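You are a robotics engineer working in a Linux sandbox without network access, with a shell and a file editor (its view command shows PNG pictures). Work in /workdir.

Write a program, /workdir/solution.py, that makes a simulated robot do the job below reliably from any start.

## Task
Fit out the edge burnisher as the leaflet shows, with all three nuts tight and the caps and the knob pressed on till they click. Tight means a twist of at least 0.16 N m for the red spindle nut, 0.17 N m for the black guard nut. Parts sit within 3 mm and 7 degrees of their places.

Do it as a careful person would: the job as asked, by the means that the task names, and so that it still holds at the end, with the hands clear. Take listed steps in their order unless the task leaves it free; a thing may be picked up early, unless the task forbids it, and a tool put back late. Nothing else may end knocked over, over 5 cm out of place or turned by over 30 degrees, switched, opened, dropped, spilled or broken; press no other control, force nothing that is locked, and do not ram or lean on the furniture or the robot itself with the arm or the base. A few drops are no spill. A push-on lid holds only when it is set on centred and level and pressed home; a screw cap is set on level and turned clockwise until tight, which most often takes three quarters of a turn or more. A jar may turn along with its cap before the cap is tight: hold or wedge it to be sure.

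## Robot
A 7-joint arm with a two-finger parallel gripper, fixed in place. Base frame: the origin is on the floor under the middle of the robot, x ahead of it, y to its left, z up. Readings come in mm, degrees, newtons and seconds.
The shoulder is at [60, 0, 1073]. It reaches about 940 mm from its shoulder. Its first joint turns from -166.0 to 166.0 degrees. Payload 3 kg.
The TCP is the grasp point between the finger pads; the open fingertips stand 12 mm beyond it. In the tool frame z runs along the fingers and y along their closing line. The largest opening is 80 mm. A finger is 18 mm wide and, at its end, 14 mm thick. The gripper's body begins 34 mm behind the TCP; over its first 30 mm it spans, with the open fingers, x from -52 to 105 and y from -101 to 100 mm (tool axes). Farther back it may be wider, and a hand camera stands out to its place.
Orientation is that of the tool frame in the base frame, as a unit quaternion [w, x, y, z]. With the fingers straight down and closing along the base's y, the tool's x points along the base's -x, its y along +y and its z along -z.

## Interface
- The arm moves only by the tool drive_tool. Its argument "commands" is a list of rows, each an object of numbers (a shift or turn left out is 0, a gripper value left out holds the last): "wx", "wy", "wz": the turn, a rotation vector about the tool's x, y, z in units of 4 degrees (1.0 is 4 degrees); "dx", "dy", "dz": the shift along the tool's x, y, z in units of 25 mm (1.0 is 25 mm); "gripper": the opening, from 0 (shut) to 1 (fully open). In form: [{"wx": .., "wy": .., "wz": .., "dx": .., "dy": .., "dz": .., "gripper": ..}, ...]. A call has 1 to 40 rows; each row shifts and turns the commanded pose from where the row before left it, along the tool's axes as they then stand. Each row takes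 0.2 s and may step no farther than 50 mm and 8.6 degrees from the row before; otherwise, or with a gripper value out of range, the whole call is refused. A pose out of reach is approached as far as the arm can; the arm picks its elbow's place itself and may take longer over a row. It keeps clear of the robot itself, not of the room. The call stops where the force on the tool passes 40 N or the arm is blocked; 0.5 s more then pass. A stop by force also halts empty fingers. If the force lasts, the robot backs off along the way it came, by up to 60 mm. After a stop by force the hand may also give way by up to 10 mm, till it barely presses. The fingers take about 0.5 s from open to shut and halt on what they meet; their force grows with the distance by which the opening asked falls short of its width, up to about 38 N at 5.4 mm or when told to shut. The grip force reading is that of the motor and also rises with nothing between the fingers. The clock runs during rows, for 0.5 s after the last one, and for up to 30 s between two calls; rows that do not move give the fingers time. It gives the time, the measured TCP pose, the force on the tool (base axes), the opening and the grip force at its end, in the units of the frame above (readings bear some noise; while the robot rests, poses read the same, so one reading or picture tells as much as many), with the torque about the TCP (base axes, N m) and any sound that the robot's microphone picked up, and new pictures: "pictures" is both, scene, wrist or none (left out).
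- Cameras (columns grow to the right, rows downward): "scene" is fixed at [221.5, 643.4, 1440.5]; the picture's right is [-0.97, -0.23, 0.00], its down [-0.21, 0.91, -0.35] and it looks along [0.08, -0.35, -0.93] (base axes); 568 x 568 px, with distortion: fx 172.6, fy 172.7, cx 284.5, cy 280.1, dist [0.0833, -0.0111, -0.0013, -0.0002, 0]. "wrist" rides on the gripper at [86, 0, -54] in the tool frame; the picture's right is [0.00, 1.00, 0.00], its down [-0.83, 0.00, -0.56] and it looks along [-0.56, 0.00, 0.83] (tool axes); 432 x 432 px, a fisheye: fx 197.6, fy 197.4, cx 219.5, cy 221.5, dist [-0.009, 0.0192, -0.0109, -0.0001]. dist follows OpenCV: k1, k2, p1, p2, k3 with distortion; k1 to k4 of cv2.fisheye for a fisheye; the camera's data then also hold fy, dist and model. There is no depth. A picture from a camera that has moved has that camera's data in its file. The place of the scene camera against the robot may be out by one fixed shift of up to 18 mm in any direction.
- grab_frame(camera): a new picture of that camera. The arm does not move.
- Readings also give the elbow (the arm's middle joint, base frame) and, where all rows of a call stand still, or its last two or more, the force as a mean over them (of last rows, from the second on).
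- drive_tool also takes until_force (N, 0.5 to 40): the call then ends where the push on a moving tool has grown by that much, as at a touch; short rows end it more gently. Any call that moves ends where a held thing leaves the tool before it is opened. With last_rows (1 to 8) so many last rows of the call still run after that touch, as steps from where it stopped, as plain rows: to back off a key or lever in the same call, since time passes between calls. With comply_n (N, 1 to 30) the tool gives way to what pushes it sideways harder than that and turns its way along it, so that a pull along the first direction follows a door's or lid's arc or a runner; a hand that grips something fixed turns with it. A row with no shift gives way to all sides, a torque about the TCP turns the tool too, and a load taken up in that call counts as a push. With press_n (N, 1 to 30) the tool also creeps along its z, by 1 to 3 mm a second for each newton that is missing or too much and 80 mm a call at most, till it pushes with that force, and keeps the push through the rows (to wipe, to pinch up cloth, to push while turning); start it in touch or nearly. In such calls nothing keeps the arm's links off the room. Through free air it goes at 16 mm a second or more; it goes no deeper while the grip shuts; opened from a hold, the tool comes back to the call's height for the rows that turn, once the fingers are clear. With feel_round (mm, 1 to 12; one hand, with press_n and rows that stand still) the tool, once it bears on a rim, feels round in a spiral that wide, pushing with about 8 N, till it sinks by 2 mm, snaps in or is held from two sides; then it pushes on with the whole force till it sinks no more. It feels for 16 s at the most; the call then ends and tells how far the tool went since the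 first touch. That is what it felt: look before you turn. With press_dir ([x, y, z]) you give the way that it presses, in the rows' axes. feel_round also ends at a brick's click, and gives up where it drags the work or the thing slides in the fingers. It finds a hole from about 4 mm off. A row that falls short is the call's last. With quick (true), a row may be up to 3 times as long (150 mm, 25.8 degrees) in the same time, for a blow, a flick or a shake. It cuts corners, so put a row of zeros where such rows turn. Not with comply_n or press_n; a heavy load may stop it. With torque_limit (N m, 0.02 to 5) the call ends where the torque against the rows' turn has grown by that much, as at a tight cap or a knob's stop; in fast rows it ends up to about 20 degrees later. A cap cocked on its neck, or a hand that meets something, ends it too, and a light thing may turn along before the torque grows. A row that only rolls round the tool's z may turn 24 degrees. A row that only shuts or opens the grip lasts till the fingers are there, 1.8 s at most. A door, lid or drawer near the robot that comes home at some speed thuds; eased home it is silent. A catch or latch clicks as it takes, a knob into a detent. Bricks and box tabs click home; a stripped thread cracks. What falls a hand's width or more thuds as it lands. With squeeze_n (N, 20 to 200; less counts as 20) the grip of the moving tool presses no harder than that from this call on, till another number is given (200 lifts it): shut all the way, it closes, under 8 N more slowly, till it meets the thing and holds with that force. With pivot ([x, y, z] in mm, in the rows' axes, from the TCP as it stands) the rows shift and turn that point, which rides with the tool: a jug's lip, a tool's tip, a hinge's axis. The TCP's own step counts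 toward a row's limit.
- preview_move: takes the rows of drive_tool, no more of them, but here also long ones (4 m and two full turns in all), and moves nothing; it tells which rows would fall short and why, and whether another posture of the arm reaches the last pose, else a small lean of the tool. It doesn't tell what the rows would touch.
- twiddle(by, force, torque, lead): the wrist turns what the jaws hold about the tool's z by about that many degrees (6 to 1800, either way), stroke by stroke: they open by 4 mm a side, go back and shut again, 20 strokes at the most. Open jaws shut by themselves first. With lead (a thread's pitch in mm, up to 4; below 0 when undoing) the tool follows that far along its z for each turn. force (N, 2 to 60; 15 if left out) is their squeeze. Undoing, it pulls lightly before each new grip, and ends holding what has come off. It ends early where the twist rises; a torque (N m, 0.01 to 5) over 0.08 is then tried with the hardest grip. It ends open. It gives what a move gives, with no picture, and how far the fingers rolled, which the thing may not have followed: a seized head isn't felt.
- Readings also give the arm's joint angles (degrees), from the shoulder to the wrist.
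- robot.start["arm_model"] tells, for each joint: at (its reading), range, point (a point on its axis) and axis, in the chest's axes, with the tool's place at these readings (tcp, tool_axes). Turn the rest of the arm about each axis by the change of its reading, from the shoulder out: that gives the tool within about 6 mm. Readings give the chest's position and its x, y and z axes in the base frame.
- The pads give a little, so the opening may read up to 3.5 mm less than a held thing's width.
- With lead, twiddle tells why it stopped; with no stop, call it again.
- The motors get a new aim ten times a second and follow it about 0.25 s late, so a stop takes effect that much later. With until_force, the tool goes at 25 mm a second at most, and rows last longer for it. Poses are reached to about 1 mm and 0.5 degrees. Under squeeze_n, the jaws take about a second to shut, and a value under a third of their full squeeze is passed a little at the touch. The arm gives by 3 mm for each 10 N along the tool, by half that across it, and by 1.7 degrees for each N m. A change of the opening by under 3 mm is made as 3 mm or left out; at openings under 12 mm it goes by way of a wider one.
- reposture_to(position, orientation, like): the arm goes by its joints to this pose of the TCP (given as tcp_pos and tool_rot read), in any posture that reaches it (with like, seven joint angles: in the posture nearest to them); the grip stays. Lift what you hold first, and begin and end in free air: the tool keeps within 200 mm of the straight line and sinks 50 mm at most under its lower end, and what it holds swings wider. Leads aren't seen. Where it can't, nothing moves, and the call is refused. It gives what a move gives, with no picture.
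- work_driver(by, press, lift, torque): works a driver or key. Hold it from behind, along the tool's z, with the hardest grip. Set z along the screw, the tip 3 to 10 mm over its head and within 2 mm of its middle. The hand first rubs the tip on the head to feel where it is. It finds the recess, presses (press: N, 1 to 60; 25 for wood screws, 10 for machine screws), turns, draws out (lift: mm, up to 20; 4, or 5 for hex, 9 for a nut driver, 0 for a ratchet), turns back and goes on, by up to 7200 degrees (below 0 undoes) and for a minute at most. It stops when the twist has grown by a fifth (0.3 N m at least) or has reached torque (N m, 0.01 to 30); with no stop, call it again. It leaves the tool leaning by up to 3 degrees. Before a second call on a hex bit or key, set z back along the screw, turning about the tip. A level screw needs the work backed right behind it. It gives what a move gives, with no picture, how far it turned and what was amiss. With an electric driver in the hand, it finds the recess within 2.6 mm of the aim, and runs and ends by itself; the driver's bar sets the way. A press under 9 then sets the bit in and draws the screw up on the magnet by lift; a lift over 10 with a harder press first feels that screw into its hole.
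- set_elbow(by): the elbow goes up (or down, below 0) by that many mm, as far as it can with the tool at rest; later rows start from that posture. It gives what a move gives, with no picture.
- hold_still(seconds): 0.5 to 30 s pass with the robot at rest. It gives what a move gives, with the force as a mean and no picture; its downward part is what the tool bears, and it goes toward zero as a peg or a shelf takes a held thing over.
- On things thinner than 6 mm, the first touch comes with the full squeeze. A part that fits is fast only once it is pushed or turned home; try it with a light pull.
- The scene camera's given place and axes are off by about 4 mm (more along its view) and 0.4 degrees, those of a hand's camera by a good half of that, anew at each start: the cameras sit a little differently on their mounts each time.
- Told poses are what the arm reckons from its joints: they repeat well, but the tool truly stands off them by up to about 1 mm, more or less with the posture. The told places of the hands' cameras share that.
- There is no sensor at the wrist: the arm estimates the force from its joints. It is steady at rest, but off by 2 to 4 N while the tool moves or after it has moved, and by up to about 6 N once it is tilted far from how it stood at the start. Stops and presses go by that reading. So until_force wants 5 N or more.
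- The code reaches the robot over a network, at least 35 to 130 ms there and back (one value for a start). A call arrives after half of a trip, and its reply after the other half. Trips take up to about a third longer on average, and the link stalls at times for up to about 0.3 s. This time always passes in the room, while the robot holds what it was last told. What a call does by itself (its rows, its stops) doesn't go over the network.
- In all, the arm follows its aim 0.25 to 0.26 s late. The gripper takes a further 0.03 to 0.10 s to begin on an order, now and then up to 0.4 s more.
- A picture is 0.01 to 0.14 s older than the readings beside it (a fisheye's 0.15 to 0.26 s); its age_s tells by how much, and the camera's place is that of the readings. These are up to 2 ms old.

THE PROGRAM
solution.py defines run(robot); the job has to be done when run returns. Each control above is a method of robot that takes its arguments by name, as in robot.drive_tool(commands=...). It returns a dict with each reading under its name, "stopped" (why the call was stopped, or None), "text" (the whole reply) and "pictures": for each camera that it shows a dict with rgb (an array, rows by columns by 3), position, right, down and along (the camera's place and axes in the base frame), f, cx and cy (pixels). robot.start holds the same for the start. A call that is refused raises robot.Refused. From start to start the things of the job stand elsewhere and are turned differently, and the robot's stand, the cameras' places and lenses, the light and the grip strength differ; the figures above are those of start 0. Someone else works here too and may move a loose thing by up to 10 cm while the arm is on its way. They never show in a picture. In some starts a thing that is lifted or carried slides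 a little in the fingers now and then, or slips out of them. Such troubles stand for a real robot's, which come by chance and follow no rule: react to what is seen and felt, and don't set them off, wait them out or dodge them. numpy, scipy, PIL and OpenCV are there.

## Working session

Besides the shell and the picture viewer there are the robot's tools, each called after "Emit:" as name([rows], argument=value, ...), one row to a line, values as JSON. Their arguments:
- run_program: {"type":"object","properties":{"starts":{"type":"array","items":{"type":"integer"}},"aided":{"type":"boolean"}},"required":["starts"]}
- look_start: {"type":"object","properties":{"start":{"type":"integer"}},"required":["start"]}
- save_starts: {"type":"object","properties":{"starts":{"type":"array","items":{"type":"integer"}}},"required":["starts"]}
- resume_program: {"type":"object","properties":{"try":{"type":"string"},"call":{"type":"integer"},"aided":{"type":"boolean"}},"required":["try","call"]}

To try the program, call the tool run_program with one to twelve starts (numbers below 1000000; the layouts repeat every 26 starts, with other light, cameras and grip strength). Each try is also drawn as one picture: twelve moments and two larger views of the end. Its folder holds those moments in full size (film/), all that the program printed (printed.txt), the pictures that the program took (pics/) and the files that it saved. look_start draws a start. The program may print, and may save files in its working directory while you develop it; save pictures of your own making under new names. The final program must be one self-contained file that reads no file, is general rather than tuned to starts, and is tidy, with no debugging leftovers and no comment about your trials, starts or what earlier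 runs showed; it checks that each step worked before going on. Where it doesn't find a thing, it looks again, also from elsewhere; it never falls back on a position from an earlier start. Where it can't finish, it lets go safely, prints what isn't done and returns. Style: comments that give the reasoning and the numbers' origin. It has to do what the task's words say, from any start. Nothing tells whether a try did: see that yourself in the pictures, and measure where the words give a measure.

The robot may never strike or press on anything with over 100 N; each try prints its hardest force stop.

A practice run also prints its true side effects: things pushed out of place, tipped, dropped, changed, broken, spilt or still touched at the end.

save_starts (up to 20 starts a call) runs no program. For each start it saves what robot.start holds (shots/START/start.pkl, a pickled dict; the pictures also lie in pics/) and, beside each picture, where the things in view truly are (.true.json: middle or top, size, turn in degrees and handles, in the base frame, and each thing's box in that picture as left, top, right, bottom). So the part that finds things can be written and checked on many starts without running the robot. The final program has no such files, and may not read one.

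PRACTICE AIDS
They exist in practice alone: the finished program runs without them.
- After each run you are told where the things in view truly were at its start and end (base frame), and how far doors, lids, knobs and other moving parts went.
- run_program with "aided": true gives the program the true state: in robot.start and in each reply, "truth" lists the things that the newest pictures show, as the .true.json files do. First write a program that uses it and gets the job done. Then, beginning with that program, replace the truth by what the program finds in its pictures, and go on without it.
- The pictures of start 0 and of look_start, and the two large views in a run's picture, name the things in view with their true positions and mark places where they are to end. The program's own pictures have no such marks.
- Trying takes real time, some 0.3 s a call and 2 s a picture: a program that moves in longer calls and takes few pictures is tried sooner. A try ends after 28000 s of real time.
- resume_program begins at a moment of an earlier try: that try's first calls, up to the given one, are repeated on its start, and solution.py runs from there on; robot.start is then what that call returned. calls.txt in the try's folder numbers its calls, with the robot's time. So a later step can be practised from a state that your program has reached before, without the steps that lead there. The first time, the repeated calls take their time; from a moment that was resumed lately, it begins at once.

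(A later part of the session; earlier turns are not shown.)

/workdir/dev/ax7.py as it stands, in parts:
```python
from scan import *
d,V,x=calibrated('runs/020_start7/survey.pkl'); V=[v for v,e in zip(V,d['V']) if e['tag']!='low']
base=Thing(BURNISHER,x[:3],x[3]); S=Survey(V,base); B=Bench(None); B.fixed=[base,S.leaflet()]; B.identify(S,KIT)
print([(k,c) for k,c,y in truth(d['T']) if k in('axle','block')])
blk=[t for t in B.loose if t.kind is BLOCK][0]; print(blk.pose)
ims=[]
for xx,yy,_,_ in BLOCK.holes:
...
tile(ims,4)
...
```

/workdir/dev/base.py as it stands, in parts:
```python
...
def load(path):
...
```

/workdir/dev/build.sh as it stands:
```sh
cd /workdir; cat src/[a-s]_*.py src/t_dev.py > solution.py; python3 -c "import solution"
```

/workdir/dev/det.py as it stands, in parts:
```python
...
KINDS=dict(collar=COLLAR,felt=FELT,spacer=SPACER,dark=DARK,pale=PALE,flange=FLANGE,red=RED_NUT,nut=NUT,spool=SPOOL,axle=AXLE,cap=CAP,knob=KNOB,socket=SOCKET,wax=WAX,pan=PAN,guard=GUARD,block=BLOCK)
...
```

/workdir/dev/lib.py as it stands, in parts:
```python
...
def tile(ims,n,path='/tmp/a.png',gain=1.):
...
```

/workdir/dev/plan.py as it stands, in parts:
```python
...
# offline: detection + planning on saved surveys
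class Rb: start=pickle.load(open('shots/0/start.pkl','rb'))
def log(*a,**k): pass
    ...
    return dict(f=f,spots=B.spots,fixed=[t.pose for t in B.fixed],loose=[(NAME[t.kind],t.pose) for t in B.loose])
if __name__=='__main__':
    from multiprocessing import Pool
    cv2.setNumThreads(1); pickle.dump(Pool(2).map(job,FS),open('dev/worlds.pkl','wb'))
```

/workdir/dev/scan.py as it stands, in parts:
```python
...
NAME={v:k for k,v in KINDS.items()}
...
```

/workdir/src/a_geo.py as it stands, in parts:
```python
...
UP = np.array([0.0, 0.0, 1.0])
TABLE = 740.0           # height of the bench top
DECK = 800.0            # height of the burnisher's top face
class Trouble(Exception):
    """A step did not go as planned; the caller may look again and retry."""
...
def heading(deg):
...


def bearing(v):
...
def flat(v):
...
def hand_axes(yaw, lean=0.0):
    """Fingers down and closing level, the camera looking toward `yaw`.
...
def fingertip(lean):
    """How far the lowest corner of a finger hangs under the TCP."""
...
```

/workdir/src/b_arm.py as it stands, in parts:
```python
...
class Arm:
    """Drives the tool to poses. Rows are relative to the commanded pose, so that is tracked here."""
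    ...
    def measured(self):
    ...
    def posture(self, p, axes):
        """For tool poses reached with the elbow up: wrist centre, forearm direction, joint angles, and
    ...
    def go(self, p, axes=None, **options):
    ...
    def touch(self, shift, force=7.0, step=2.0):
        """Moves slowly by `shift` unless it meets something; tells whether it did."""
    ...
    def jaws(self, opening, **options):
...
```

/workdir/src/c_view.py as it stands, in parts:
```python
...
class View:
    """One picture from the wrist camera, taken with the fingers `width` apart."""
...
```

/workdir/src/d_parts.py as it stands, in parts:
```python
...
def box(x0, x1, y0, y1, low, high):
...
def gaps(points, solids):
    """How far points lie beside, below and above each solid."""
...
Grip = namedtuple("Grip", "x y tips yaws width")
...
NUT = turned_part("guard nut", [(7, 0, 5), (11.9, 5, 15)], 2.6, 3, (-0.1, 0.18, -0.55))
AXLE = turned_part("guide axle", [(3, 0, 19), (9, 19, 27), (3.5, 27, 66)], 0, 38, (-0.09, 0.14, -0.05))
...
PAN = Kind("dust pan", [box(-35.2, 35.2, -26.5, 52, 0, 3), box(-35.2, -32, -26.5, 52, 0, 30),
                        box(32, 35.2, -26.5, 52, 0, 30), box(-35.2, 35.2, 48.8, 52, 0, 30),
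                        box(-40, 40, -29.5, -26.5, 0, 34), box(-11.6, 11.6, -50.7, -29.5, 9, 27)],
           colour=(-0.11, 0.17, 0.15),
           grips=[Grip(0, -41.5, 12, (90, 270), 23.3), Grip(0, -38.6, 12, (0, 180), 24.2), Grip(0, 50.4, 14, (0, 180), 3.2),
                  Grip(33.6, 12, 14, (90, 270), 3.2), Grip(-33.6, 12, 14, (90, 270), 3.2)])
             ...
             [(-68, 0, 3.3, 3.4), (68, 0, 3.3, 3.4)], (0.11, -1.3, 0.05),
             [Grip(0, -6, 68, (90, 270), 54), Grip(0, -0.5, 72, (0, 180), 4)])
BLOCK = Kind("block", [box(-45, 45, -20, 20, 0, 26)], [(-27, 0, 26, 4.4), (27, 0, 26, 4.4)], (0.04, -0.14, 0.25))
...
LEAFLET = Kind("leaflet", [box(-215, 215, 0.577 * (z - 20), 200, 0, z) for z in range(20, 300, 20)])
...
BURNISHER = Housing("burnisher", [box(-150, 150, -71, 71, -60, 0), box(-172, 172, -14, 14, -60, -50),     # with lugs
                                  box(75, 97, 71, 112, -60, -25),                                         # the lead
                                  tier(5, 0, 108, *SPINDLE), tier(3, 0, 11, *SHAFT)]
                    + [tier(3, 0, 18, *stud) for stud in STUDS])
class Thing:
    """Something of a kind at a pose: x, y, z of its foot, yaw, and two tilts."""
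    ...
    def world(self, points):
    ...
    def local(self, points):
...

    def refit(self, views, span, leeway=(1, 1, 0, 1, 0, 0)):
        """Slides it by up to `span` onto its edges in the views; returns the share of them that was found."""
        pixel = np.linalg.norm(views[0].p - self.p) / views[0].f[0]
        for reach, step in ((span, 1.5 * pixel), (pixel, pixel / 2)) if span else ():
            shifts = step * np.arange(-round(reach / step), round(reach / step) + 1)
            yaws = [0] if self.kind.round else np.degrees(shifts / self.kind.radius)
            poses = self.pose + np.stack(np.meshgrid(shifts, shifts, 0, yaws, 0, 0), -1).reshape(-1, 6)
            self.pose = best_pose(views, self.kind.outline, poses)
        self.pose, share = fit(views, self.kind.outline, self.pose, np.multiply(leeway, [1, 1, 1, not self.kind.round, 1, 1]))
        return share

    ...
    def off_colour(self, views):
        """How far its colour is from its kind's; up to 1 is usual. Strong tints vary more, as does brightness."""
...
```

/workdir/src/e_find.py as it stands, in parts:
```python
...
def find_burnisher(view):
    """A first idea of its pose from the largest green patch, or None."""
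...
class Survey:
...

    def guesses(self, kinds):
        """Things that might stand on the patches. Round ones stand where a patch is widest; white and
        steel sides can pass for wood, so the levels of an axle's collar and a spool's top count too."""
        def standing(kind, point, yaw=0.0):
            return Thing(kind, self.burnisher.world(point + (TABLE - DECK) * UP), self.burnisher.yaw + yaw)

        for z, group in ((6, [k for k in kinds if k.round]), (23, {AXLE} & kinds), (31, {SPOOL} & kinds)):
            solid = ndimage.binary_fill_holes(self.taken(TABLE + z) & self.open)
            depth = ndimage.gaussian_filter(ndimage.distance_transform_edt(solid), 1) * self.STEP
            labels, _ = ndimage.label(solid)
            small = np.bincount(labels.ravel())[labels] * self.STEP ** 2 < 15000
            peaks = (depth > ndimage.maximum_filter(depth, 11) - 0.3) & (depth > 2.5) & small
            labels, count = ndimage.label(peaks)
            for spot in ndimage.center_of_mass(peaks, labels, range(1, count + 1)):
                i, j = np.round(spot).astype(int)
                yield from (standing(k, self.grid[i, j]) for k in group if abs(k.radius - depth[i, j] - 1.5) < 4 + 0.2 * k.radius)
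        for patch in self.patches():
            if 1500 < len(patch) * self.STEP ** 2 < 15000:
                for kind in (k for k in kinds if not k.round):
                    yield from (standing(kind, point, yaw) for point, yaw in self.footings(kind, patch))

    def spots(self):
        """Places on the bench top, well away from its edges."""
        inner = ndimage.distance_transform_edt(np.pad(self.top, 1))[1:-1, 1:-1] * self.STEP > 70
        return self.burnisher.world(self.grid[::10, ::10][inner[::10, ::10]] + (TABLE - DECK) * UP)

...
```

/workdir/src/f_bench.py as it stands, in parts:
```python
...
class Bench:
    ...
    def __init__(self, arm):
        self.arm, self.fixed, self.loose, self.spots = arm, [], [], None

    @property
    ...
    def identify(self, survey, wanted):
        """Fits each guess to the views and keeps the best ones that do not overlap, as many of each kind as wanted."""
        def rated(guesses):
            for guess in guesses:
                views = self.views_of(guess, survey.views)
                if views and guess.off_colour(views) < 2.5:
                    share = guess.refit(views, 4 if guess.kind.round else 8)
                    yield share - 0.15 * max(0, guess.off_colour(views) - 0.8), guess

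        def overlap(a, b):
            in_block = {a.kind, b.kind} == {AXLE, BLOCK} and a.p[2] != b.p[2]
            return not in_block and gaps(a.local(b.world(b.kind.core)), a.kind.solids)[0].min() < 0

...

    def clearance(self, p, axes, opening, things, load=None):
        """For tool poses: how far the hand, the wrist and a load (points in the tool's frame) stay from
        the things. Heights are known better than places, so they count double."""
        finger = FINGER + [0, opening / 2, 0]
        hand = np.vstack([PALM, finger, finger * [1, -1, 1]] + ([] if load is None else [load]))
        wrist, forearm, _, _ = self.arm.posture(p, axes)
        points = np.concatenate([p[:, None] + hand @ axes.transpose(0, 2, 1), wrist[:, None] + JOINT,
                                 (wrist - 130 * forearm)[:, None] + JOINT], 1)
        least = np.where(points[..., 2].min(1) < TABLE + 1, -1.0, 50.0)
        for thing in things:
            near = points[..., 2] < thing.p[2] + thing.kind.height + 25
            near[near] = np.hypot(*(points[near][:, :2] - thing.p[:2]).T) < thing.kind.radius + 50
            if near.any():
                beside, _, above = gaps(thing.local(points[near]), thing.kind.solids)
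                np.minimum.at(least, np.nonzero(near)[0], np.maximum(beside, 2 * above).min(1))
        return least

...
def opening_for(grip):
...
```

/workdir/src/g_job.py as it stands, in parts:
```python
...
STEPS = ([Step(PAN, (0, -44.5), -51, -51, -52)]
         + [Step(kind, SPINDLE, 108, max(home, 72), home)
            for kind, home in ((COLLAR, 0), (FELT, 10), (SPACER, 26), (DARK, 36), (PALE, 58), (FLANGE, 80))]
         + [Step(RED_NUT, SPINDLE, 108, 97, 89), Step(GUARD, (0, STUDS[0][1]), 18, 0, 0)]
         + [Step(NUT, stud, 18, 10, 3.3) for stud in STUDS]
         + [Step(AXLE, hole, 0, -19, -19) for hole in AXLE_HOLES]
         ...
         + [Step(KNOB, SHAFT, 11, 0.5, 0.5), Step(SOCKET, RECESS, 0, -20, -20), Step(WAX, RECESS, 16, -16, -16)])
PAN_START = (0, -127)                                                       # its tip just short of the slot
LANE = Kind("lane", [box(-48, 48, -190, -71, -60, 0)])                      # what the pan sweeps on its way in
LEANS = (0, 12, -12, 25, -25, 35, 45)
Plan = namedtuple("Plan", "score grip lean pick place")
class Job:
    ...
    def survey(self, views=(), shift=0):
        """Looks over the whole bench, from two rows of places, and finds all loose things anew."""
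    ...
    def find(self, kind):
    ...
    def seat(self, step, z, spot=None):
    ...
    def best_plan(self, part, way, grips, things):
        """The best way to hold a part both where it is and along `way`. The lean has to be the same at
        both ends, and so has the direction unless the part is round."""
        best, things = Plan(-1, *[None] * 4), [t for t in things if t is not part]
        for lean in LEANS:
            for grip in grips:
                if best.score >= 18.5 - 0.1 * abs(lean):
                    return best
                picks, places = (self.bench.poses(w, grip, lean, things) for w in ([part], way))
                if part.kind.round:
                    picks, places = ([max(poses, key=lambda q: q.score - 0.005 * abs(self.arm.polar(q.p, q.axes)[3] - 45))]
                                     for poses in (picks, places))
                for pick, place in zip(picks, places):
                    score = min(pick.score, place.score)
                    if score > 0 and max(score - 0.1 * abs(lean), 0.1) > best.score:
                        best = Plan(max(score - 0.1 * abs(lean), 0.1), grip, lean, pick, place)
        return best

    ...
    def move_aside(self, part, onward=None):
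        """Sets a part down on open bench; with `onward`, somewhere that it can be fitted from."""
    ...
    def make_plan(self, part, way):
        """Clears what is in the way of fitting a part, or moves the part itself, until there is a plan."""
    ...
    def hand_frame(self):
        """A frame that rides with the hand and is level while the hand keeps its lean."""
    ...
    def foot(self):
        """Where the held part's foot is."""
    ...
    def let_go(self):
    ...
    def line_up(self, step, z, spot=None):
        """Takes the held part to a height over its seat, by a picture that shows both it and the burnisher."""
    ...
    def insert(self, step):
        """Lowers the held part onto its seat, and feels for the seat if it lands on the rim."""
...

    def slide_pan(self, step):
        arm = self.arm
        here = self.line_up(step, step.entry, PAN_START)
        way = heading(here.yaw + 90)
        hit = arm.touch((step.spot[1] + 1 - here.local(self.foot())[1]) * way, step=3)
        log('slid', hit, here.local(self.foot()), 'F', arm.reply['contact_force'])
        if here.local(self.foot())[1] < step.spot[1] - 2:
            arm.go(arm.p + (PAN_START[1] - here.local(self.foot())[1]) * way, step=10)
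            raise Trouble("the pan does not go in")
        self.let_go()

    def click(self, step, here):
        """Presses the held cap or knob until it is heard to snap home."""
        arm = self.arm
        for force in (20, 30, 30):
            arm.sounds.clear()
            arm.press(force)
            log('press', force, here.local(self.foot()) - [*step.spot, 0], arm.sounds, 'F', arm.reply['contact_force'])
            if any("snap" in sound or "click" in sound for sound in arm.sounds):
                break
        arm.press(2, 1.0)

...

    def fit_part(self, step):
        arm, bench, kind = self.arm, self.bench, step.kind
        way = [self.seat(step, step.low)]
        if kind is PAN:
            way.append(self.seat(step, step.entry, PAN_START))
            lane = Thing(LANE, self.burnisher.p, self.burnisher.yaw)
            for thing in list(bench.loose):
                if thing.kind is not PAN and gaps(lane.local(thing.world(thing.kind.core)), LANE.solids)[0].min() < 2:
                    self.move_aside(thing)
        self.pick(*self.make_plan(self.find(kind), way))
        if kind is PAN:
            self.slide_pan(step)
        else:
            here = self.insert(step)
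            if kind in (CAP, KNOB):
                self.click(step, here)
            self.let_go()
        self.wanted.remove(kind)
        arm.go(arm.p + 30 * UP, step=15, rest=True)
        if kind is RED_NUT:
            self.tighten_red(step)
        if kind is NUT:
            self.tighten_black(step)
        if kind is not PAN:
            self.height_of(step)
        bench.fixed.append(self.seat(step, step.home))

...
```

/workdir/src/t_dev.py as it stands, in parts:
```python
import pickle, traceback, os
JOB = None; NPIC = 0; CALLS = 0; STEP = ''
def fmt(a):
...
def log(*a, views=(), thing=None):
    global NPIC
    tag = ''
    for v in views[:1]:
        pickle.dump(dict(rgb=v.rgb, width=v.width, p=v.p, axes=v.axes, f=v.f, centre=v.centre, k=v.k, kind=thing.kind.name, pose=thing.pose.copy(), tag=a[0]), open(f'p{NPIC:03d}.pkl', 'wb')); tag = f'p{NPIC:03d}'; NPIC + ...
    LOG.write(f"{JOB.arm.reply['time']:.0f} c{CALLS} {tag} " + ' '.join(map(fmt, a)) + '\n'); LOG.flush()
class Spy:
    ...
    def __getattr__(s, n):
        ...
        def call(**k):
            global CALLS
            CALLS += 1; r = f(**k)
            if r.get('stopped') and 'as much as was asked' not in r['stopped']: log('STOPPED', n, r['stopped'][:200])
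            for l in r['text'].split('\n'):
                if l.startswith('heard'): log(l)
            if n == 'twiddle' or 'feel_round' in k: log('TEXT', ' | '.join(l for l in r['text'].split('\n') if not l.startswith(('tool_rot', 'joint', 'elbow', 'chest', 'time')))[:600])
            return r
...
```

```bash
cd /workdir; python3 - <<'E'
import re
p='src/f_bench.py'; s=open(p).read()
old=s[s.index("        def overlap(a, b):"):s.index("    def clearance(")]
new='''        def keep(found):
            for score, thing in sorted(found, key=lambda f: -f[0]):
                if (score > 0.2 and left[thing.kind] and not any(other.overlaps(thing) for other in self.loose)
                        and not any(t.kind is thing.kind and flat(t.p - thing.p) < 8 for t in self.refuted)):
                    left[thing.kind] -= 1
                    self.loose.append(thing)

        left, self.loose = Counter([*wanted, BLOCK]), []
        keep(rated(survey.guesses(set(left))))
        keep(rated(survey.close_guesses([kind for kind in +left if kind.round], self.things), 1.2))

'''
s=s.replace(old,new)
s=s.replace("def rated(guesses):","def rated(guesses, tolerance=2.5):").replace("guess.off_colour(views) < 2.5:","guess.off_colour(views) < tolerance:")
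s=s.replace("self.arm, self.fixed, self.loose, self.spots = arm, [], [], None","self.arm, self.fixed, self.loose, self.spots = arm, [], [], None\n        self.refuted = []       # guesses that a close look did not bear out")
open(p,'w').write(s)
p='src/d_parts.py'; s=open(p).read()
s=s.replace('''    def refit(self, views''','''    def overlaps(self, other):
        return np.max(gaps(self.local(other.world(other.kind.core)), self.kind.solids), 0).min() < 0

    def refit(self, views''')
open(p,'w').write(s)
p='src/e_find.py'; s=open(p).read()
s=s.replace('''    def guesses(self, kinds):''','''    def standing(self, kind, point, yaw=0.0):
        return Thing(kind, self.burnisher.world(point + (TABLE - DECK) * UP), self.burnisher.yaw + yaw)

    def guesses(self, kinds):''')
s=s.replace('''        def standing(kind, point, yaw=0.0):
            return Thing(kind, self.burnisher.world(point + (TABLE - DECK) * UP), self.burnisher.yaw + yaw)

''','')
s=s.replace("yield from (standing(","yield from (self.standing(")
s=s.replace('''    def spots(self):''','''    def close_guesses(self, kinds, known):
        """Things that touch make one patch, so these are tried all over the patches and round their rims,
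        wherever there is room for them. An axle may also hang by its collar on the block."""
        near = ndimage.binary_dilation(self.low, iterations=3) & self.top
        for kind in kinds:
            for point in self.grid[::3, ::3][near[::3, ::3]]:
                guesses = [self.standing(kind, point + z * UP) for z in ((0, 7) if kind is AXLE else (0,))]
                yield from [g for g in guesses if not any(t.overlaps(g) for t in known if flat(t.p - g.p) < t.kind.radius + 30)][:1]

    def spots(self):''')
open(p,'w').write(s)
E
sed -i 's/^print(\[(k,c)/import time; t0=time.time(); B.identify(S,KIT); print(time.time()-t0)\nprint([(k,c)/' dev/ax7.py; dev/py dev/ax7.py | tail -8 | cut -c1-1500
```

```text
[('axle', array([600., 225., 780.])), ('axle', array([833., 317., 773.]))]
[615.359947   249.2956911  740.         114.35922887   0.
   0.        ]
[626.49626687 224.69930153 747.        ] 2.8501786741052366 [ 0.03669761 -0.13312401  0.14276999]
0.1425228184441111 [621.16605723 222.72833133 747.        ] 2.8219350587575476
[604.22362713 273.89208067 747.        ] 2.834841905882038 [ 0.03500355 -0.13261878  0.12551384]
0.09943407409045162 [600.16703862 279.32044673 747.        ] 2.853427114653774
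[('spool', array([568., 143., 740.])), ('felt', array([ 39., 717., 740.])), ('nut', array([547.,  89., 740.])), ('nut', array([724.,  34., 740.])), ('spool', array([501., 287., 740.])), ('spacer', array([179., 472., 740.])), ('collar', array([462., 242., 740.])), ('cap', array([510., 159., 740.])), ('dark', array([449., 700., 740.])), ('red', array([567., 542., 740.])), ('flange', array([343., 726., 740.])), ('cap', array([770., 165., 740.])), ('wax', array([691., 310., 740.])), ('guard', array([690., 441., 740.])), ('pale', array([140., 697., 740.])), ('pan', array([202., 554., 740.])), ('block', array([615., 249., 740.])), ('socket', array([257., 382., 740.])), ('axle', array([832., 317., 740.])), ('knob', array([733., 258., 740.])), ('axle', array([600., 224., 747.]))]
```

```bash
cd /workdir; dev/py dev/plan.py; cat > dev/plan2.py <<'E'
from scan import *
class Rb: start=pickle.load(open('shots/0/start.pkl','rb'))
def log(*a,**k): pass
class Dry(Job):
    def pick(s,part,plan):
        s.out.append(f'{NAME[part.kind]}:{plan.score:.0f}'+(f'/L{plan.lean}' if plan.lean else '')); s.bench.loose.remove(part)
    def set_down(s,spot): s.out[-1]+='>aside'; s.bench.loose.append(spot); return spot
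def job(w):
    st=int(w['f'].split('start')[1].split('/')[0]); Rb.start=pickle.load(open(f'shots/{st}/start.pkl','rb'))
    J=Dry(Rb); J.out=[]; B=J.bench; B.spots=w['spots']; t=time.time()
    B.fixed=[Thing(k,p[:3],p[3]) for k,p in zip((BURNISHER,LEAFLET),w['fixed'])]; J.burnisher=B.fixed[0]
    B.loose=[Thing(KINDS[k],p[:3],p[3]) for k,p in w['loose']]
    for step in STEPS:
        kind=step.kind; way=[J.seat(step,step.low)]
        try:
            if kind is PAN:
                way.append(J.seat(step, step.entry, PAN_START)); lane = Thing(LANE, J.burnisher.p, J.burnisher.yaw)
                for thing in list(B.loose):
                    if thing.kind is not PAN and gaps(lane.local(thing.world(thing.kind.core)), LANE.solids)[0].min() < 2: J.move_aside(thing)
            J.pick(*J.make_plan(J.find(kind),way))
        except Trouble as e: J.out.append(f'!!!{NAME[kind]} {e}')
        if kind is NUT:
            grip=NUT.grips[0]._replace(tips=1.5, yaws=range(0, 360, 5)); R=[]
            for lean in (-25, -20, -15, 0,20, 25, 30, 35):
                poses = B.poses([J.seat(step, step.home)], grip, lean, B.things)
                R.append((max(next(n for n in range(25) if n == 24 or poses[(i - n) % len(poses)].score < 7) for i in range(len(poses))),lean))
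            J.out.append(f'stroke{max(R)}')
        B.fixed.append(J.seat(step,step.home))
    print(st,round(time.time()-t),' '.join(J.out),flush=True)
if __name__=='__main__':
    from multiprocessing import Pool
    Pool(2).map(job,pickle.load(open('dev/worlds.pkl','rb')),1)
E
dev/py dev/plan2.py
```

```text
019_start3/s 21 [] 15
019_start0/s 21 [] 15
019_start2/s 21 [] 13
019_start5/s 21 [] 14
019_start6/s 21 [] 15
020_start1/s 21 [] 16
019_start9/s 21 [] 15
020_start10/ 21 [] 15
020_start11/ 21 [] 15
020_start13/ 21 [] 15
020_start14/ 21 [] 15
020_start12/ 21 [] 16
020_start15/ 21 [] 16
020_start4/s 21 [] 15
020_start7/s 21 [] 53
020_start8/s 21 [] 14
0 14 dark:17/L12>aside knob:18>aside pan:18>aside pan:10 collar:18 felt:18 spacer:16/L-12 dark:18 pale:18 flange:8 red:18 guard:16/L-12 nut:16/L25 stroke(0, 35) nut:13/L45 stroke(0, 35) axle:18 axle:16/L25 spool:18 !!!spool the hand cannot get at the guide spool cap:10 cap:10 knob:12 socket:8 wax:10
2 15 red:9>aside axle:13/L45>aside !!!pan the hand cannot get at the dust pan collar:14/L12 felt:18 spacer:6 dark:18 pale:18 flange:7 red:18 guard:18 nut:16/L25 stroke(0, 35) nut:12/L25 stroke(0, 35) axle:16 axle:17/L12 spool:16 spool:17/L12 cap:6/L25 cap:9 knob:11 socket:8 wax:10
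5 12 pan:10 collar:17/L12 felt:17/L12 spacer:17 axle:18>aside dark:11/L12 pale:14/L35 flange:8 red:18 guard:16/L-12 nut:16/L25 stroke(0, 35) nut:10/L25 stroke(0, 35) axle:18 axle:17 spool:17 spool:17 cap:10 cap:10 knob:12 socket:8 wax:10
3 13 spool:16>aside pan:10 collar:10 felt:18 spacer:13/L12 dark:18 pale:12/L35 flange:8 red:18 guard:14/L-25 nut:9/L-12 stroke(0, 35) nut:7/L-25 stroke(0, 35) axle:18 axle:9/L25 spool:18 spool:17 cap:10 cap:10 knob:12 socket:8 wax:10
6 11 spool:18>aside knob:15/L12>aside pan:6/L-12 collar:18 felt:16/L25 spacer:16/L12 dark:18 pale:16/L25 flange:8 red:18 guard:18 nut:16/L25 stroke(0, 35) nut:15/L35 stroke(0, 35) axle:18 axle:15/L-25 spool:18 spool:17/L12 cap:10 cap:10 knob:12 socket:8 wax:10
9 13 axle:18>aside pan:18>aside pan:10 collar:18 felt:18 spacer:17 dark:18 pale:18 flange:8 red:18 !!!guard the hand cannot get at the guard nut:8 stroke(0, 35) nut:16/L25 stroke(0, 35) axle:18 axle:18 spool:16/L12 spool:17/L12 cap:9/L-12 cap:7/L25 knob:13 socket:8 wax:10
1 9 knob:16>aside pan:10 collar:18 felt:18 spacer:17 dark:18 pale:15/L35 flange:8 red:13/L35 guard:18 nut:16/L25 stroke(0, 35) nut:12/L25 stroke(0, 35) axle:16 axle:17/L-12 spool:16 spool:17/L12 cap:10 cap:10 knob:12 socket:8 wax:8/L12
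10 8 pan:10 collar:18 felt:18 spacer:17 dark:17/L-12 pale:16/L25 flange:8 red:18 guard:10/L45>aside guard:18 nut:16/L25 stroke(0, 35) nut:15/L25 stroke(0, 35) axle:18 axle:17 spool:18 spool:17 cap:10 cap:9/L12 knob:12 socket:8 wax:10
12 10 socket:18>aside pan:10 collar:18 felt:18 spacer:17 dark:17/L12 pale:18 flange:8 red:12 guard:18 nut:16/L25 stroke(0, 35) nut:14/L35 stroke(0, 35) axle:18 axle:17 spool:18 spool:17/L12 cap:9/L-12 cap:10 knob:12 socket:8 wax:10
11 19 collar:17>aside spool:17>aside pan:10 collar:18 felt:18 spacer:17 dark:17/L12 pale:17/L12 flange:8 red:18 guard:18 nut:16/L25 stroke(0, 35) !!!nut the hand cannot get at the guard nut stroke(0, 35) axle:18 axle:17 spool:18 spool:17 cap:10 cap:10 knob:9/L35 socket:8 wax:10
13 10 collar:11>aside red:18>aside pan:10 collar:18 felt:14/L12 spacer:13/L12 dark:18 pale:16/L-25 flange:8 red:18 guard:12/L35>aside guard:18 nut:16/L25 stroke(0, 35) nut:16/L25 stroke(0, 35) axle:9 axle:17/L12 spool:18 spool:17 cap:10 cap:9/L12 knob:12 socket:8 wax:10
14 10 dark:15>aside red:18>aside pan:14/L35>aside pan:10 collar:16 felt:17/L12 spacer:16/L12 dark:18 pale:18 flange:7/L12 red:18 guard:18 nut:16/L25 stroke(0, 35) nut:9/L12 stroke(0, 35) axle:16 axle:16/L25 spool:17 spool:17/L12 cap:10 cap:10 knob:12 socket:8 wax:10
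15 9 spool:16>aside cap:15/L-12>aside pan:10 collar:18 felt:18 spacer:16/L-12 dark:18 pale:16/L25 flange:8 red:17/L12 guard:12/L-25>aside guard:18 nut:16/L25 stroke(0, 35) nut:16/L25 stroke(0, 35) axle:18 axle:17 spool:17 spool:10 cap:10 cap:10 knob:12 socket:8 wax:10
4 8 collar:16/L12>aside pan:10 collar:18 felt:18 spacer:17 dark:17/L12 pale:18 flange:8 red:17/L-12 guard:18 nut:16/L25 stroke(0, 35) nut:16/L25 stroke(0, 35) axle:18 axle:17 spool:18 spool:17/L12 cap:10 cap:9/L12 knob:13 socket:8 wax:10
7 9 pan:10 collar:18 felt:18 spacer:17 dark:17/L-12 pale:18 flange:8 red:13/L12 guard:18 nut:16/L25 stroke(0, 35) nut:16/L25 stroke(0, 35) axle:18 axle:16/L25 spool:14/L-25 spool:17 cap:10 cap:10 knob:12 socket:8 wax:10
8 9 spool:16>aside axle:18>aside pan:10 collar:18 felt:18 spacer:16 dark:18 pale:18 flange:8 red:18 guard:18 nut:11/L-12 stroke(0, 35) nut:16/L25 stroke(0, 35) axle:18 axle:17 spool:18 spool:10/L12 cap:10 cap:10 knob:12 socket:8 wax:9
```

```bash
cd /workdir; cat > dev/why.py <<'E'
from scan import *
W={int(w['f'].split('start')[1].split('/')[0]):w for w in pickle.load(open('dev/worlds.pkl','rb'))}
class Rb: pass
def world(st):
    w=W[st]; Rb.start=pickle.load(open(f'shots/{st}/start.pkl','rb')); J=Job(Rb); B=J.bench; B.spots=w['spots']
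    B.fixed=[Thing(k,p[:3],p[3]) for k,p in zip((BURNISHER,LEAFLET),w['fixed'])]; J.burnisher=B.fixed[0]
    B.loose=[Thing(KINDS[k],p[:3],p[3]) for k,p in w['loose']]; return J
def draw(J,size=(560,420)):
    im=np.full((size[1],size[0],3),255,np.uint8); b=J.burnisher; k=0.4
    g=np.stack(np.meshgrid((np.arange(size[0])-size[0]/2)/k,-(np.arange(size[1])-size[1]*0.42)/k,0),-1)[:,:,0]; P=b.world(g)
    r=np.hypot(*(P-J.arm.shoulder)[...,:2].transpose(2,0,1)); im[(r%200<2.5)]=200
    for t in J.bench.things:
        sol=t.kind.solids[:1] if t.kind is LEAFLET else t.kind.solids
        im[gaps(t.local(P),sol)[0].min(-1)<0]=(120,120,120) if t in J.bench.fixed else (255,80,0)
    for t in J.bench.loose:
        q=b.local(t.p); cv2.putText(im,NAME[t.kind],(int(q[0]*k+size[0]/2)+6,int(-q[1]*k+size[1]*.42)),0,.35,(0,0,0))
    return im
if __name__=='__main__':
  ims=[]
  for st,k in ((0,'spool'),(2,'pan'),(9,'guard'),(11,'nut')):
    J=world(st); B=J.bench; ims.append(draw(J))
    for part in [t for t in B.loose if t.kind is KINDS[k]]:
        print(st,k,'r',flat(part.p-J.arm.shoulder).__round__(),'local',J.burnisher.local(part.p).round(),'leaf',B.fixed[1].local(part.p).round(),'yaw',round(part.yaw-bearing(part.p-J.arm.shoulder)))
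        for gi,grip in enumerate(part.kind.grips):
          o=[]
          for lean in (0,12,-12,25,-25,35,-35,45,-45,55,65):
            p=np.tile(part.world([grip.x,grip.y,grip.tips+fingertip(lean)]),(len(grip.yaws),1)); axes=np.array([hand_axes(part.yaw+y,lean) for y in grip.yaws])
            room=J.arm.posture(p,axes)[3]; room2=J.arm.posture(p*[1,1,0]+960*UP,axes)[3]
            cf=B.clearance(p,axes,opening_for(grip),B.fixed); cl=B.clearance(p,axes,opening_for(grip),[t for t in B.loose if t is not part])
            i=np.argmax(np.minimum(np.minimum(room,room2),cf)); o.append(f'L{lean}:{room[i]:.0f},{room2[i]:.0f},{cf[i]:.0f},{cl[i]:.0f}')
          print('  ',gi,' '.join(o))
  tile(ims,2)
E
dev/py dev/why.py
```

```text
0 spool r 822 local [-18. 164. -60.] leaf [-42. -78.   0.] yaw -91
   0 L0:-24,-23,0,50 L12:9,14,7,50 L-12:1,5,-3,50 L25:23,23,16,50 L-25:18,29,-6,50 L35:27,27,6,50 L-35:25,37,-11,50 L45:27,31,-9,50 L-45:9,21,-19,-1 L55:-26,-4,-26,49 L65:-34,-5,-31,-1
0 spool r 591 local [ 193. -102.  -60.] leaf [ 191. -324.    0.] yaw -70
   0 L0:33,33,28,35 L12:45,37,38,29 L-12:48,52,36,33 L25:57,41,41,32 L-25:53,50,42,24 L35:56,45,41,17 L-35:56,50,41,17 L45:56,50,40,7 L-45:53,46,-1,-1 L55:58,50,40,-1 L65:78,70,-1,-14
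2 pan r 610 local [-323.   -3.  -60.] leaf [-334. -253.    0.] yaw 469
   0 L0:57,68,50,50 L12:75,81,50,50 L-12:40,58,50,50 L25:59,55,50,50 L-25:29,42,50,45 L35:22,19,50,50 L-35:11,7,50,50 L45:-15,-15,50,50 L-45:-15,-15,-1,-1 L55:-24,-11,-37,-1 L65:-36,-24,-62,-11
   1 L0:57,68,50,50 L12:54,65,50,50 L-12:65,72,50,50 L25:58,63,50,50 L-25:71,77,50,50 L35:64,63,50,50 L-35:67,75,50,50 L45:70,62,50,45 L-45:63,71,-1,-1 L55:71,63,50,41 L65:73,64,-1,-1
   2 L0:47,48,28,47 L12:45,45,32,46 L-12:52,52,24,48 L25:49,44,36,43 L-25:58,58,20,37 L35:50,44,39,40 L-35:59,62,10,28 L45:51,44,43,35 L-45:55,63,-1,-1 L55:53,45,48,32 L65:55,45,-1,-1
   3 L0:50,54,50,50 L12:64,65,50,50 L-12:33,44,50,50 L25:76,78,50,50 L-25:11,11,50,50 L35:81,73,50,47 L-35:15,11,50,47 L45:44,44,50,46 L-45:11,11,-1,-1 L55:8,13,50,33 L65:-27,-14,-1,-1
   4 L0:52,59,44,50 L12:69,70,50,50 L-12:36,50,34,50 L25:82,83,50,50 L-25:30,41,19,50 L35:63,61,50,50 L-35:7,7,50,50 L45:27,27,50,50 L-45:7,7,-1,-1 L55:-8,-2,50,50 L65:-41,-29,-1,-1
9 guard r 883 local [448.  79. -60.] leaf [ 461. -197.    0.] yaw 43
   0 L0:-84,-88,50,50 L12:-57,-58,50,50 L-12:-57,-58,50,50 L25:-33,-30,50,50 L-25:-33,-30,50,50 L35:-20,-12,50,50 L-35:-20,-12,50,46 L45:-10,1,50,50 L-45:-10,1,50,43 L55:-4,8,50,41 L65:-3,13,50,13
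   1 L0:-80,-84,50,50 L12:-51,-53,50,50 L-12:-51,-53,50,50 L25:-26,-23,50,50 L-25:-26,-23,50,50 L35:-11,-7,50,50 L-35:-11,-4,50,50 L45:-1,5,50,50 L-45:-1,9,50,26 L55:3,16,50,49 L65:3,19,50,21
11 nut r 758 local [ 32. 148. -60.] leaf [  98. -101.    0.] yaw -87
   0 L0:38,41,7,24 L12:31,31,9,21 L-12:4,3,1,28 L25:15,19,0,19 L-25:-15,-13,-10,38 L35:17,15,-10,19 L-35:-11,-3,-14,-1 L45:-4,9,-20,7 L-45:-17,-4,-20,-1 L55:-17,3,-20,-3 L65:-1,26,-25,-14
11 nut r 612 local [ 349. -111.  -60.] leaf [ 401. -376.    0.] yaw -54
   0 L0:52,57,50,1 L12:64,65,50,1 L-12:51,57,50,26 L25:75,73,50,1 L-25:52,53,50,7 L35:81,73,50,0 L-35:47,46,-1,-1 L45:70,75,50,0 L-45:58,49,-1,-1 L55:43,57,-1,-3 L65:16,38,-1,-3
```

View /tmp/a.png

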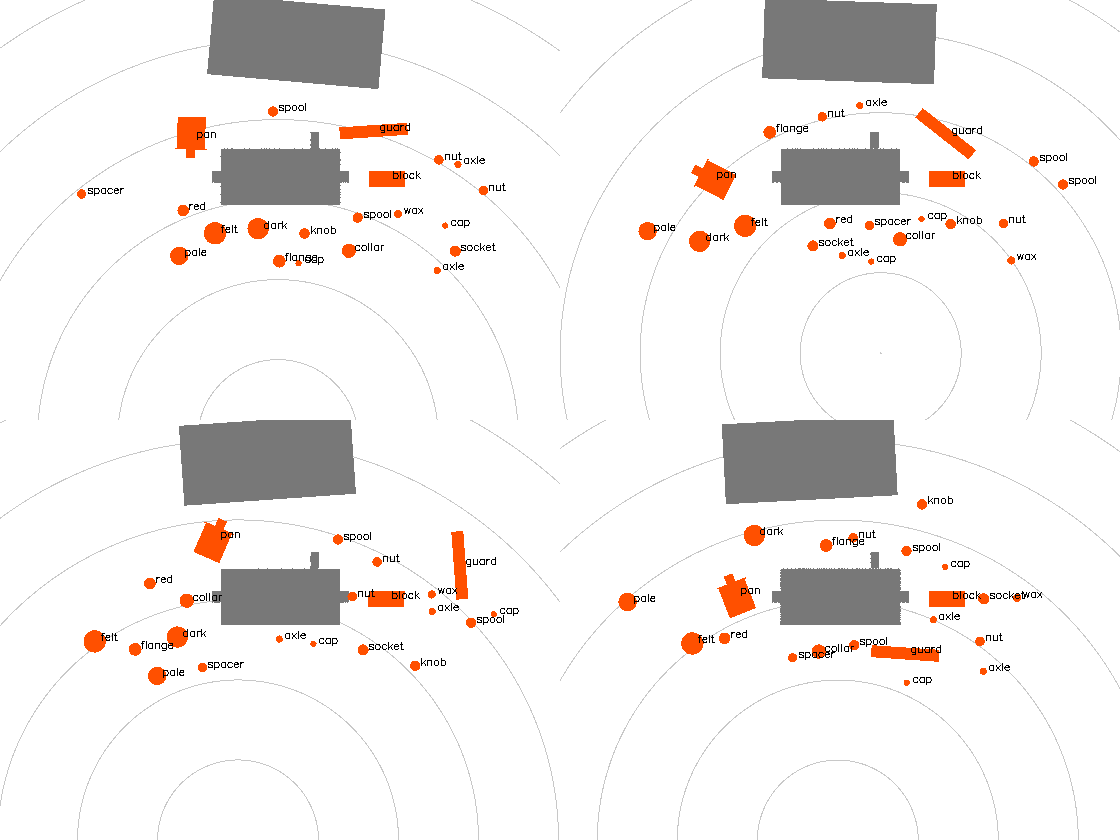

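```bash
cd /workdir; cat > dev/why2.py <<'E'
from why import *
for st in (2,6):
  J=world(st); B=J.bench; step=STEPS[0]; grip=PAN.grips[0]
  print(st,J.burnisher.local(J.arm.shoulder).round())
  for part in (J.seat(step,step.low),J.seat(step,step.entry,PAN_START)):
    for y in grip.yaws:
      o=[]
      for lean in (0,12,-12,25,-25,35,-35):
        p=part.world([grip.x,grip.y,grip.tips+fingertip(lean)])[None]; axes=np.array([hand_axes(part.yaw+y,lean)])
        q=J.arm.posture(p,axes); q2=J.arm.posture(p*[1,1,0]+960*UP,axes)
        o.append(f'L{lean}:{q[3][0]:.0f},{q2[3][0]:.0f},{B.clearance(p,axes,opening_for(grip),B.fixed)[0]:.0f},{B.clearance(p,axes,opening_for(grip),[t for t in B.loose if t.kind is not PAN])[0]:.0f}')
        if lean==0: o.append(str(q[2][0].round())+str(q2[2][0].round()))
      print(round(flat(p[0]-J.arm.shoulder)),y,' '.join(o))
print(Rb.start['arm_model']['range'])
E
dev/py dev/why2.py
```

```text
2 [ 100. -441.  273.]
369 90 L0:12,12,5,12 [ 16.  16.   0. 159.  -0.   5.  16.][ 16. -21.  -0. 159.  -0.  42.  16.] L12:19,20,0,16 L-12:7,4,3,-1 L25:27,29,-11,16 L-25:-14,-2,1,-0 L35:35,36,-35,17 L-35:-32,2,0,-6
369 270 L0:12,12,-2,12 [  16.   16.    0.  159.   -0.    5. -164.][  16.  -21.   -0.  159.   -0.   42. -164.] L12:7,4,-5,12 L-12:19,20,-4,16 L25:-14,-2,1,12 L-25:27,29,-45,16 L35:-32,2,0,15 L-35:27,31,-59,17
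290 90 L0:-1,-1,44,5 [ 20.  11.   0. 172.   0.  -3.  20.][ 20. -39.  -0. 172.   0.  47.  20.] L12:5,7,35,12 L-12:-5,-9,50,0 L25:13,15,24,11 L-25:-26,-16,50,1 L35:20,21,15,10 L-35:-44,-20,50,0
290 270 L0:-1,-1,44,5 [  20.   11.    0.  172.    0.   -3. -160.][  20.  -39.   -0.  172.    0.   47. -160.] L12:-5,-9,50,0 L-12:5,7,-0,12 L25:-26,-16,50,1 L-25:13,15,-25,11 L35:-44,-20,50,0 L-35:20,21,-38,10
6 [ 142. -559.  273.]
494 90 L0:34,34,6,13 [ 62.  26.   0. 137.   1.  17.  16.][ 62.  -0.  -0. 137.   1.  43.  16.] L12:42,44,0,15 L-12:26,26,3,15 L25:53,54,-11,17 L-25:1,20,1,17 L35:62,63,-35,18 L-35:-15,23,0,18
494 270 L0:34,34,-2,13 [  62.   26.    0.  137.    1.   17. -164.][  62.   -0.   -0.  137.    1.   43. -164.] L12:26,26,-5,15 L-12:35,35,-4,15 L25:1,20,1,17 L-25:31,35,-45,17 L35:-15,23,0,18 L-35:31,35,-59,18
416 90 L0:20,20,44,8 [ 65.  19.   0. 151.   0.  10.  20.][ 65. -13.  -0. 151.   0.  42.  20.] L12:27,28,35,8 L-12:14,12,50,6 L25:36,38,24,8 L-25:-7,7,50,4 L35:44,45,15,8 L-35:-23,10,50,3
416 270 L0:20,20,44,8 [  65.   19.    0.  151.    0.   10. -160.][  65.  -13.   -0.  151.    0.   42. -160.] L12:14,12,50,6 L-12:27,28,-0,8 L25:-7,7,50,4 L-25:31,35,-25,8 L35:-23,10,50,3 L-35:31,35,-38,8
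[[-164.0, 164.0], [-99.0, 99.0], [-164.0, 164.0], [6.0, 174.0], [-164.0, 164.0], [-33.0, 179.0], [-209.0, 119.0]]
```

```bash
cd /workdir; cat > /tmp/q.py <<'E'
import sys; sys.path.insert(0,'/workdir/dev')
from lib import *
o=[]
for s in range(20):
    st=pickle.load(open(f'shots/{s}/start.pkl','rb')); v=View(st['pictures']['wrist'],80); b=find_burnisher(v); b.refit([v],9)
    class R: start=st
    a=Arm(R); q=b.local(a.shoulder); o.append((round(flat(q-[0,-168.5,0])),s,q.round().tolist()))
for r in sorted(o): print(r)
E
dev/py /tmp/q.py
```

```text
(288, 2, [98.0, -440.0, 273.0])
(381, 4, [100.0, -536.0, 273.0])
(385, 8, [-1.0, -553.0, 273.0])
(386, 15, [49.0, -551.0, 273.0])
(386, 18, [-5.0, -555.0, 273.0])
(405, 1, [274.0, -466.0, 273.0])
(405, 19, [209.0, -515.0, 273.0])
(413, 6, [145.0, -555.0, 273.0])
(428, 3, [100.0, -584.0, 273.0])
(435, 5, [-9.0, -604.0, 273.0])
(438, 11, [-4.0, -606.0, 273.0])
(440, 12, [-141.0, -585.0, 273.0])
(440, 17, [-3.0, -609.0, 273.0])
(441, 7, [45.0, -607.0, 273.0])
(453, 9, [-105.0, -609.0, 273.0])
(456, 16, [143.0, -601.0, 273.0])
(476, 14, [345.0, -497.0, 273.0])
(480, 0, [-4.0, -649.0, 273.0])
(487, 13, [42.0, -653.0, 273.0])
(490, 10, [48.0, -656.0, 273.0])
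```

```bash
cd /workdir; python3 - <<'E'
p='src/d_parts.py'; s=open(p).read()
s=s.replace("""[Grip(0, -6, 68, (90, 270), 54), Grip(0, -0.5, 72, (0, 180), 4)])""","""[Grip(0, -6, 68, (90, 270), 54)] + [Grip(x, -0.5, 72, (0, 180), 4) for x in (0, 12, -12)]
             + [Grip(x, -13, 72, (90, 270), 3) for x in (25.5, -25.5)])""")
open(p,'w').write(s)
p='src/g_job.py'; s=open(p).read()
s=s.replace("LEANS = (0, 12, -12, 25, -25, 35, 45)","LEANS = (0, 12, -12, 25, -25, 35, 45, 55)")
s=s.replace("""PAN_START = (0, -127)                                                       # its tip just short of the slot
""","""PAN_START, PAN_STOP = (0, -127), (0, -63)                                   # just short of the slot, and nearly in
""")
old=s[s.index("    def slide_pan("):s.index("    def click(")]
new='''    def slide_pan(self, step):
        """Slides the pan nearly in and then pushes it home by the end of its handle: that way
        even a leaning hand stays off the housing."""
        arm = self.arm
        here = self.line_up(step, step.entry, PAN_START)
        way = heading(here.yaw + 90)
        hit = arm.touch((PAN_STOP[1] - here.local(self.foot())[1]) * way, step=3)
        log('slid', hit, here.local(self.foot()), 'F', arm.reply['contact_force'])
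        if hit:
            arm.go(arm.p + (PAN_START[1] - here.local(self.foot())[1]) * way, step=10)
            raise Trouble("the pan does not go in")
        self.let_go()
        arm.go(arm.p - 25 * way, step=10)
        arm.jaws(0)
        start = arm.p
        hit = arm.touch(31 * way, step=2)
        log('pushed', hit, (arm.p - start) @ way)
        arm.go(arm.p - 8 * way)

'''
s=s.replace(old,new)
s=s.replace("NUT.grips[0]._replace(tips=1.5, yaws","NUT.grips[0]._replace(yaws")
old=s[s.index("    def fit_part("):s.index("        self.pick(*self.make_plan(")]
new='''    def way(self, step):
        """The lowest poses that the hand takes a part to."""
        return [self.seat(step, step.low, spot) for spot in ((PAN_START, PAN_STOP) if step.kind is PAN else (None,))]

    def make_room(self, steps):
        """Moves the parts that would be out of the hand's reach once the steps before theirs are done."""
        bench, built = self.bench, []
        for step in steps:
            for part in [t for t in bench.loose if t.kind is step.kind]:
                if built and max(self.best_plan(part, [], [grip], bench.fixed + built).score for grip in part.kind.grips) < 6:
                    self.move_aside(part, self.way(step))
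            built.append(self.seat(step, step.home))

    def fit_part(self, step):
        arm, bench, kind, way = self.arm, self.bench, step.kind, self.way(step)
        if kind is PAN:
            lane = Thing(LANE, self.burnisher.p, self.burnisher.yaw)
            for thing in list(bench.loose):
                if thing.kind is not PAN and lane.overlaps(thing):
                    self.move_aside(thing)
'''
s=s.replace(old,new)
s=s.replace("picks, places = (self.bench.poses(w, grip, lean, things) for w in ([part], way))","picks = self.bench.poses([part], grip, lean, things)\n                places = self.bench.poses(way, grip, lean, things) if way else picks")
s=s.replace("""        for step in STEPS:
            for attempt""","""        self.make_room(STEPS)
        for step in STEPS:
            for attempt""")
s=s.replace("box(-48, 48, -190, -71, -60, 0)","box(-50, 50, -190, -71, -60, 0)")
open(p,'w').write(s)
p='dev/plan2.py'; s=open(p).read()
s=s.replace("    for step in STEPS:\n        kind=step.kind; way=[J.seat(step,step.low)]","    try: J.make_room(STEPS); J.out.append('|')\n    except Trouble as e: J.out.append(f'!!! {e}')\n    for step in STEPS:\n        kind=step.kind; way=J.way(step)")
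s=s.replace("way.append(J.seat(step, step.entry, PAN_START)); ","").replace("gaps(lane.local(thing.world(thing.kind.core)), LANE.solids)[0].min() < 2","lane.overlaps(thing)").replace("tips=1.5, ","")
s=s.replace("' '.join(J.out)","' '.join(o for o in J.out if '>' in o or '!' in o or 'stroke' in o or o=='|' or int(o.split(':')[1].split('/')[0])<8 or 'pan' in o)")
open(p,'w').write(s)
E
dev/py dev/plan2.py
```

```text
0 11 spool:16/L25>aside | dark:17/L12>aside knob:18>aside pan:18>aside pan:18 stroke(16, -25) stroke(15, 30)
2 15 spacer:6>aside | red:9>aside pan:18>aside pan:9/L12 flange:7 stroke(23, 35) stroke(23, 35) cap:6/L25
3 16 | spool:16>aside pan:15 stroke(23, 35) nut:7/L-25 stroke(23, 30)
5 15 | pan:16 axle:18>aside stroke(23, 30) stroke(23, 30)
6 13 | spool:18>aside knob:15/L12>aside pan:14/L-12 stroke(23, 35) stroke(23, 35)
9 13 | axle:18>aside pan:8/L12 guard:10/L45>aside stroke(21, 25) stroke(23, 30) cap:7/L25
1 13 | knob:16>aside pan:17 stroke(22, 35) stroke(23, 35)
10 10 | pan:18 guard:11/L45>aside stroke(17, -25) stroke(14, 25)
11 12 nut:12/L12>aside | collar:17>aside spool:17>aside pan:17 stroke(23, 30) stroke(23, 30)
12 14 | socket:18>aside pan:14 stroke(17, -25) stroke(21, 25)
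13 14 | collar:11>aside red:18>aside pan:16 guard:12/L35>aside stroke(17, -25) stroke(14, 25)
14 14 | dark:15>aside red:18>aside pan:14/L35>aside pan:18 flange:7/L12 stroke(22, 35) stroke(16, 25)
4 12 | collar:16/L12>aside pan:16 stroke(23, 35) stroke(23, 35)
15 15 | spool:16>aside cap:15/L-12>aside pan:16 guard:14/L-25>aside stroke(23, 35) stroke(23, 35)
7 13 | pan:18 stroke(23, 30) stroke(22, 30)
8 15 | spool:16>aside axle:18>aside pan:16 stroke(23, 35) stroke(23, 35)
```

```bash
cd /workdir; python3 - <<'E'
p='src/t_dev.py'; s=open(p).read()
s=s.replace("JOB = None;","TRUTH = []; JOB = None;")
s=s.replace("tag=a[0])","tag=a[0], truth=TRUTH, tcp=JOB.arm.measured())")
s=s.replace("""            CALLS += 1; r = f(**k)
""","""            CALLS += 1; r = f(**k)
            if r.get('truth'): TRUTH[:] = [(t['name'], t.get('centre'), t.get('yaw'), t.get('size')) for t in r['truth']]
""")
s=s.replace("""    LOG.write(""","""        key = {'spindle nut': 'spindle nut', 'guard': 'yellow', 'axle cap': ' cap', 'dark wheel': 'dark', 'pale wheel': 'pale', 'burnisher': 'zzz'}.get(thing.kind.name, thing.kind.name)
        at = JOB.arm.measured()[0]; c = sorted((np.linalg.norm(t[1] - at), t[1]) for t in TRUTH if key in t[0] and t[1])
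        if c:
            mid = thing.world([0, 0, thing.kind.height / 2])
            if a[0] in ('held', 'check'): o, fr = JOB.hand_frame(); mid = o + fr @ mid
            a = a + ('ERR', np.round(mid - c[0][1], 1))
    LOG.write(""")
open(p,'w').write(s)
E
sh dev/build.sh
```

```text
(no output)
```

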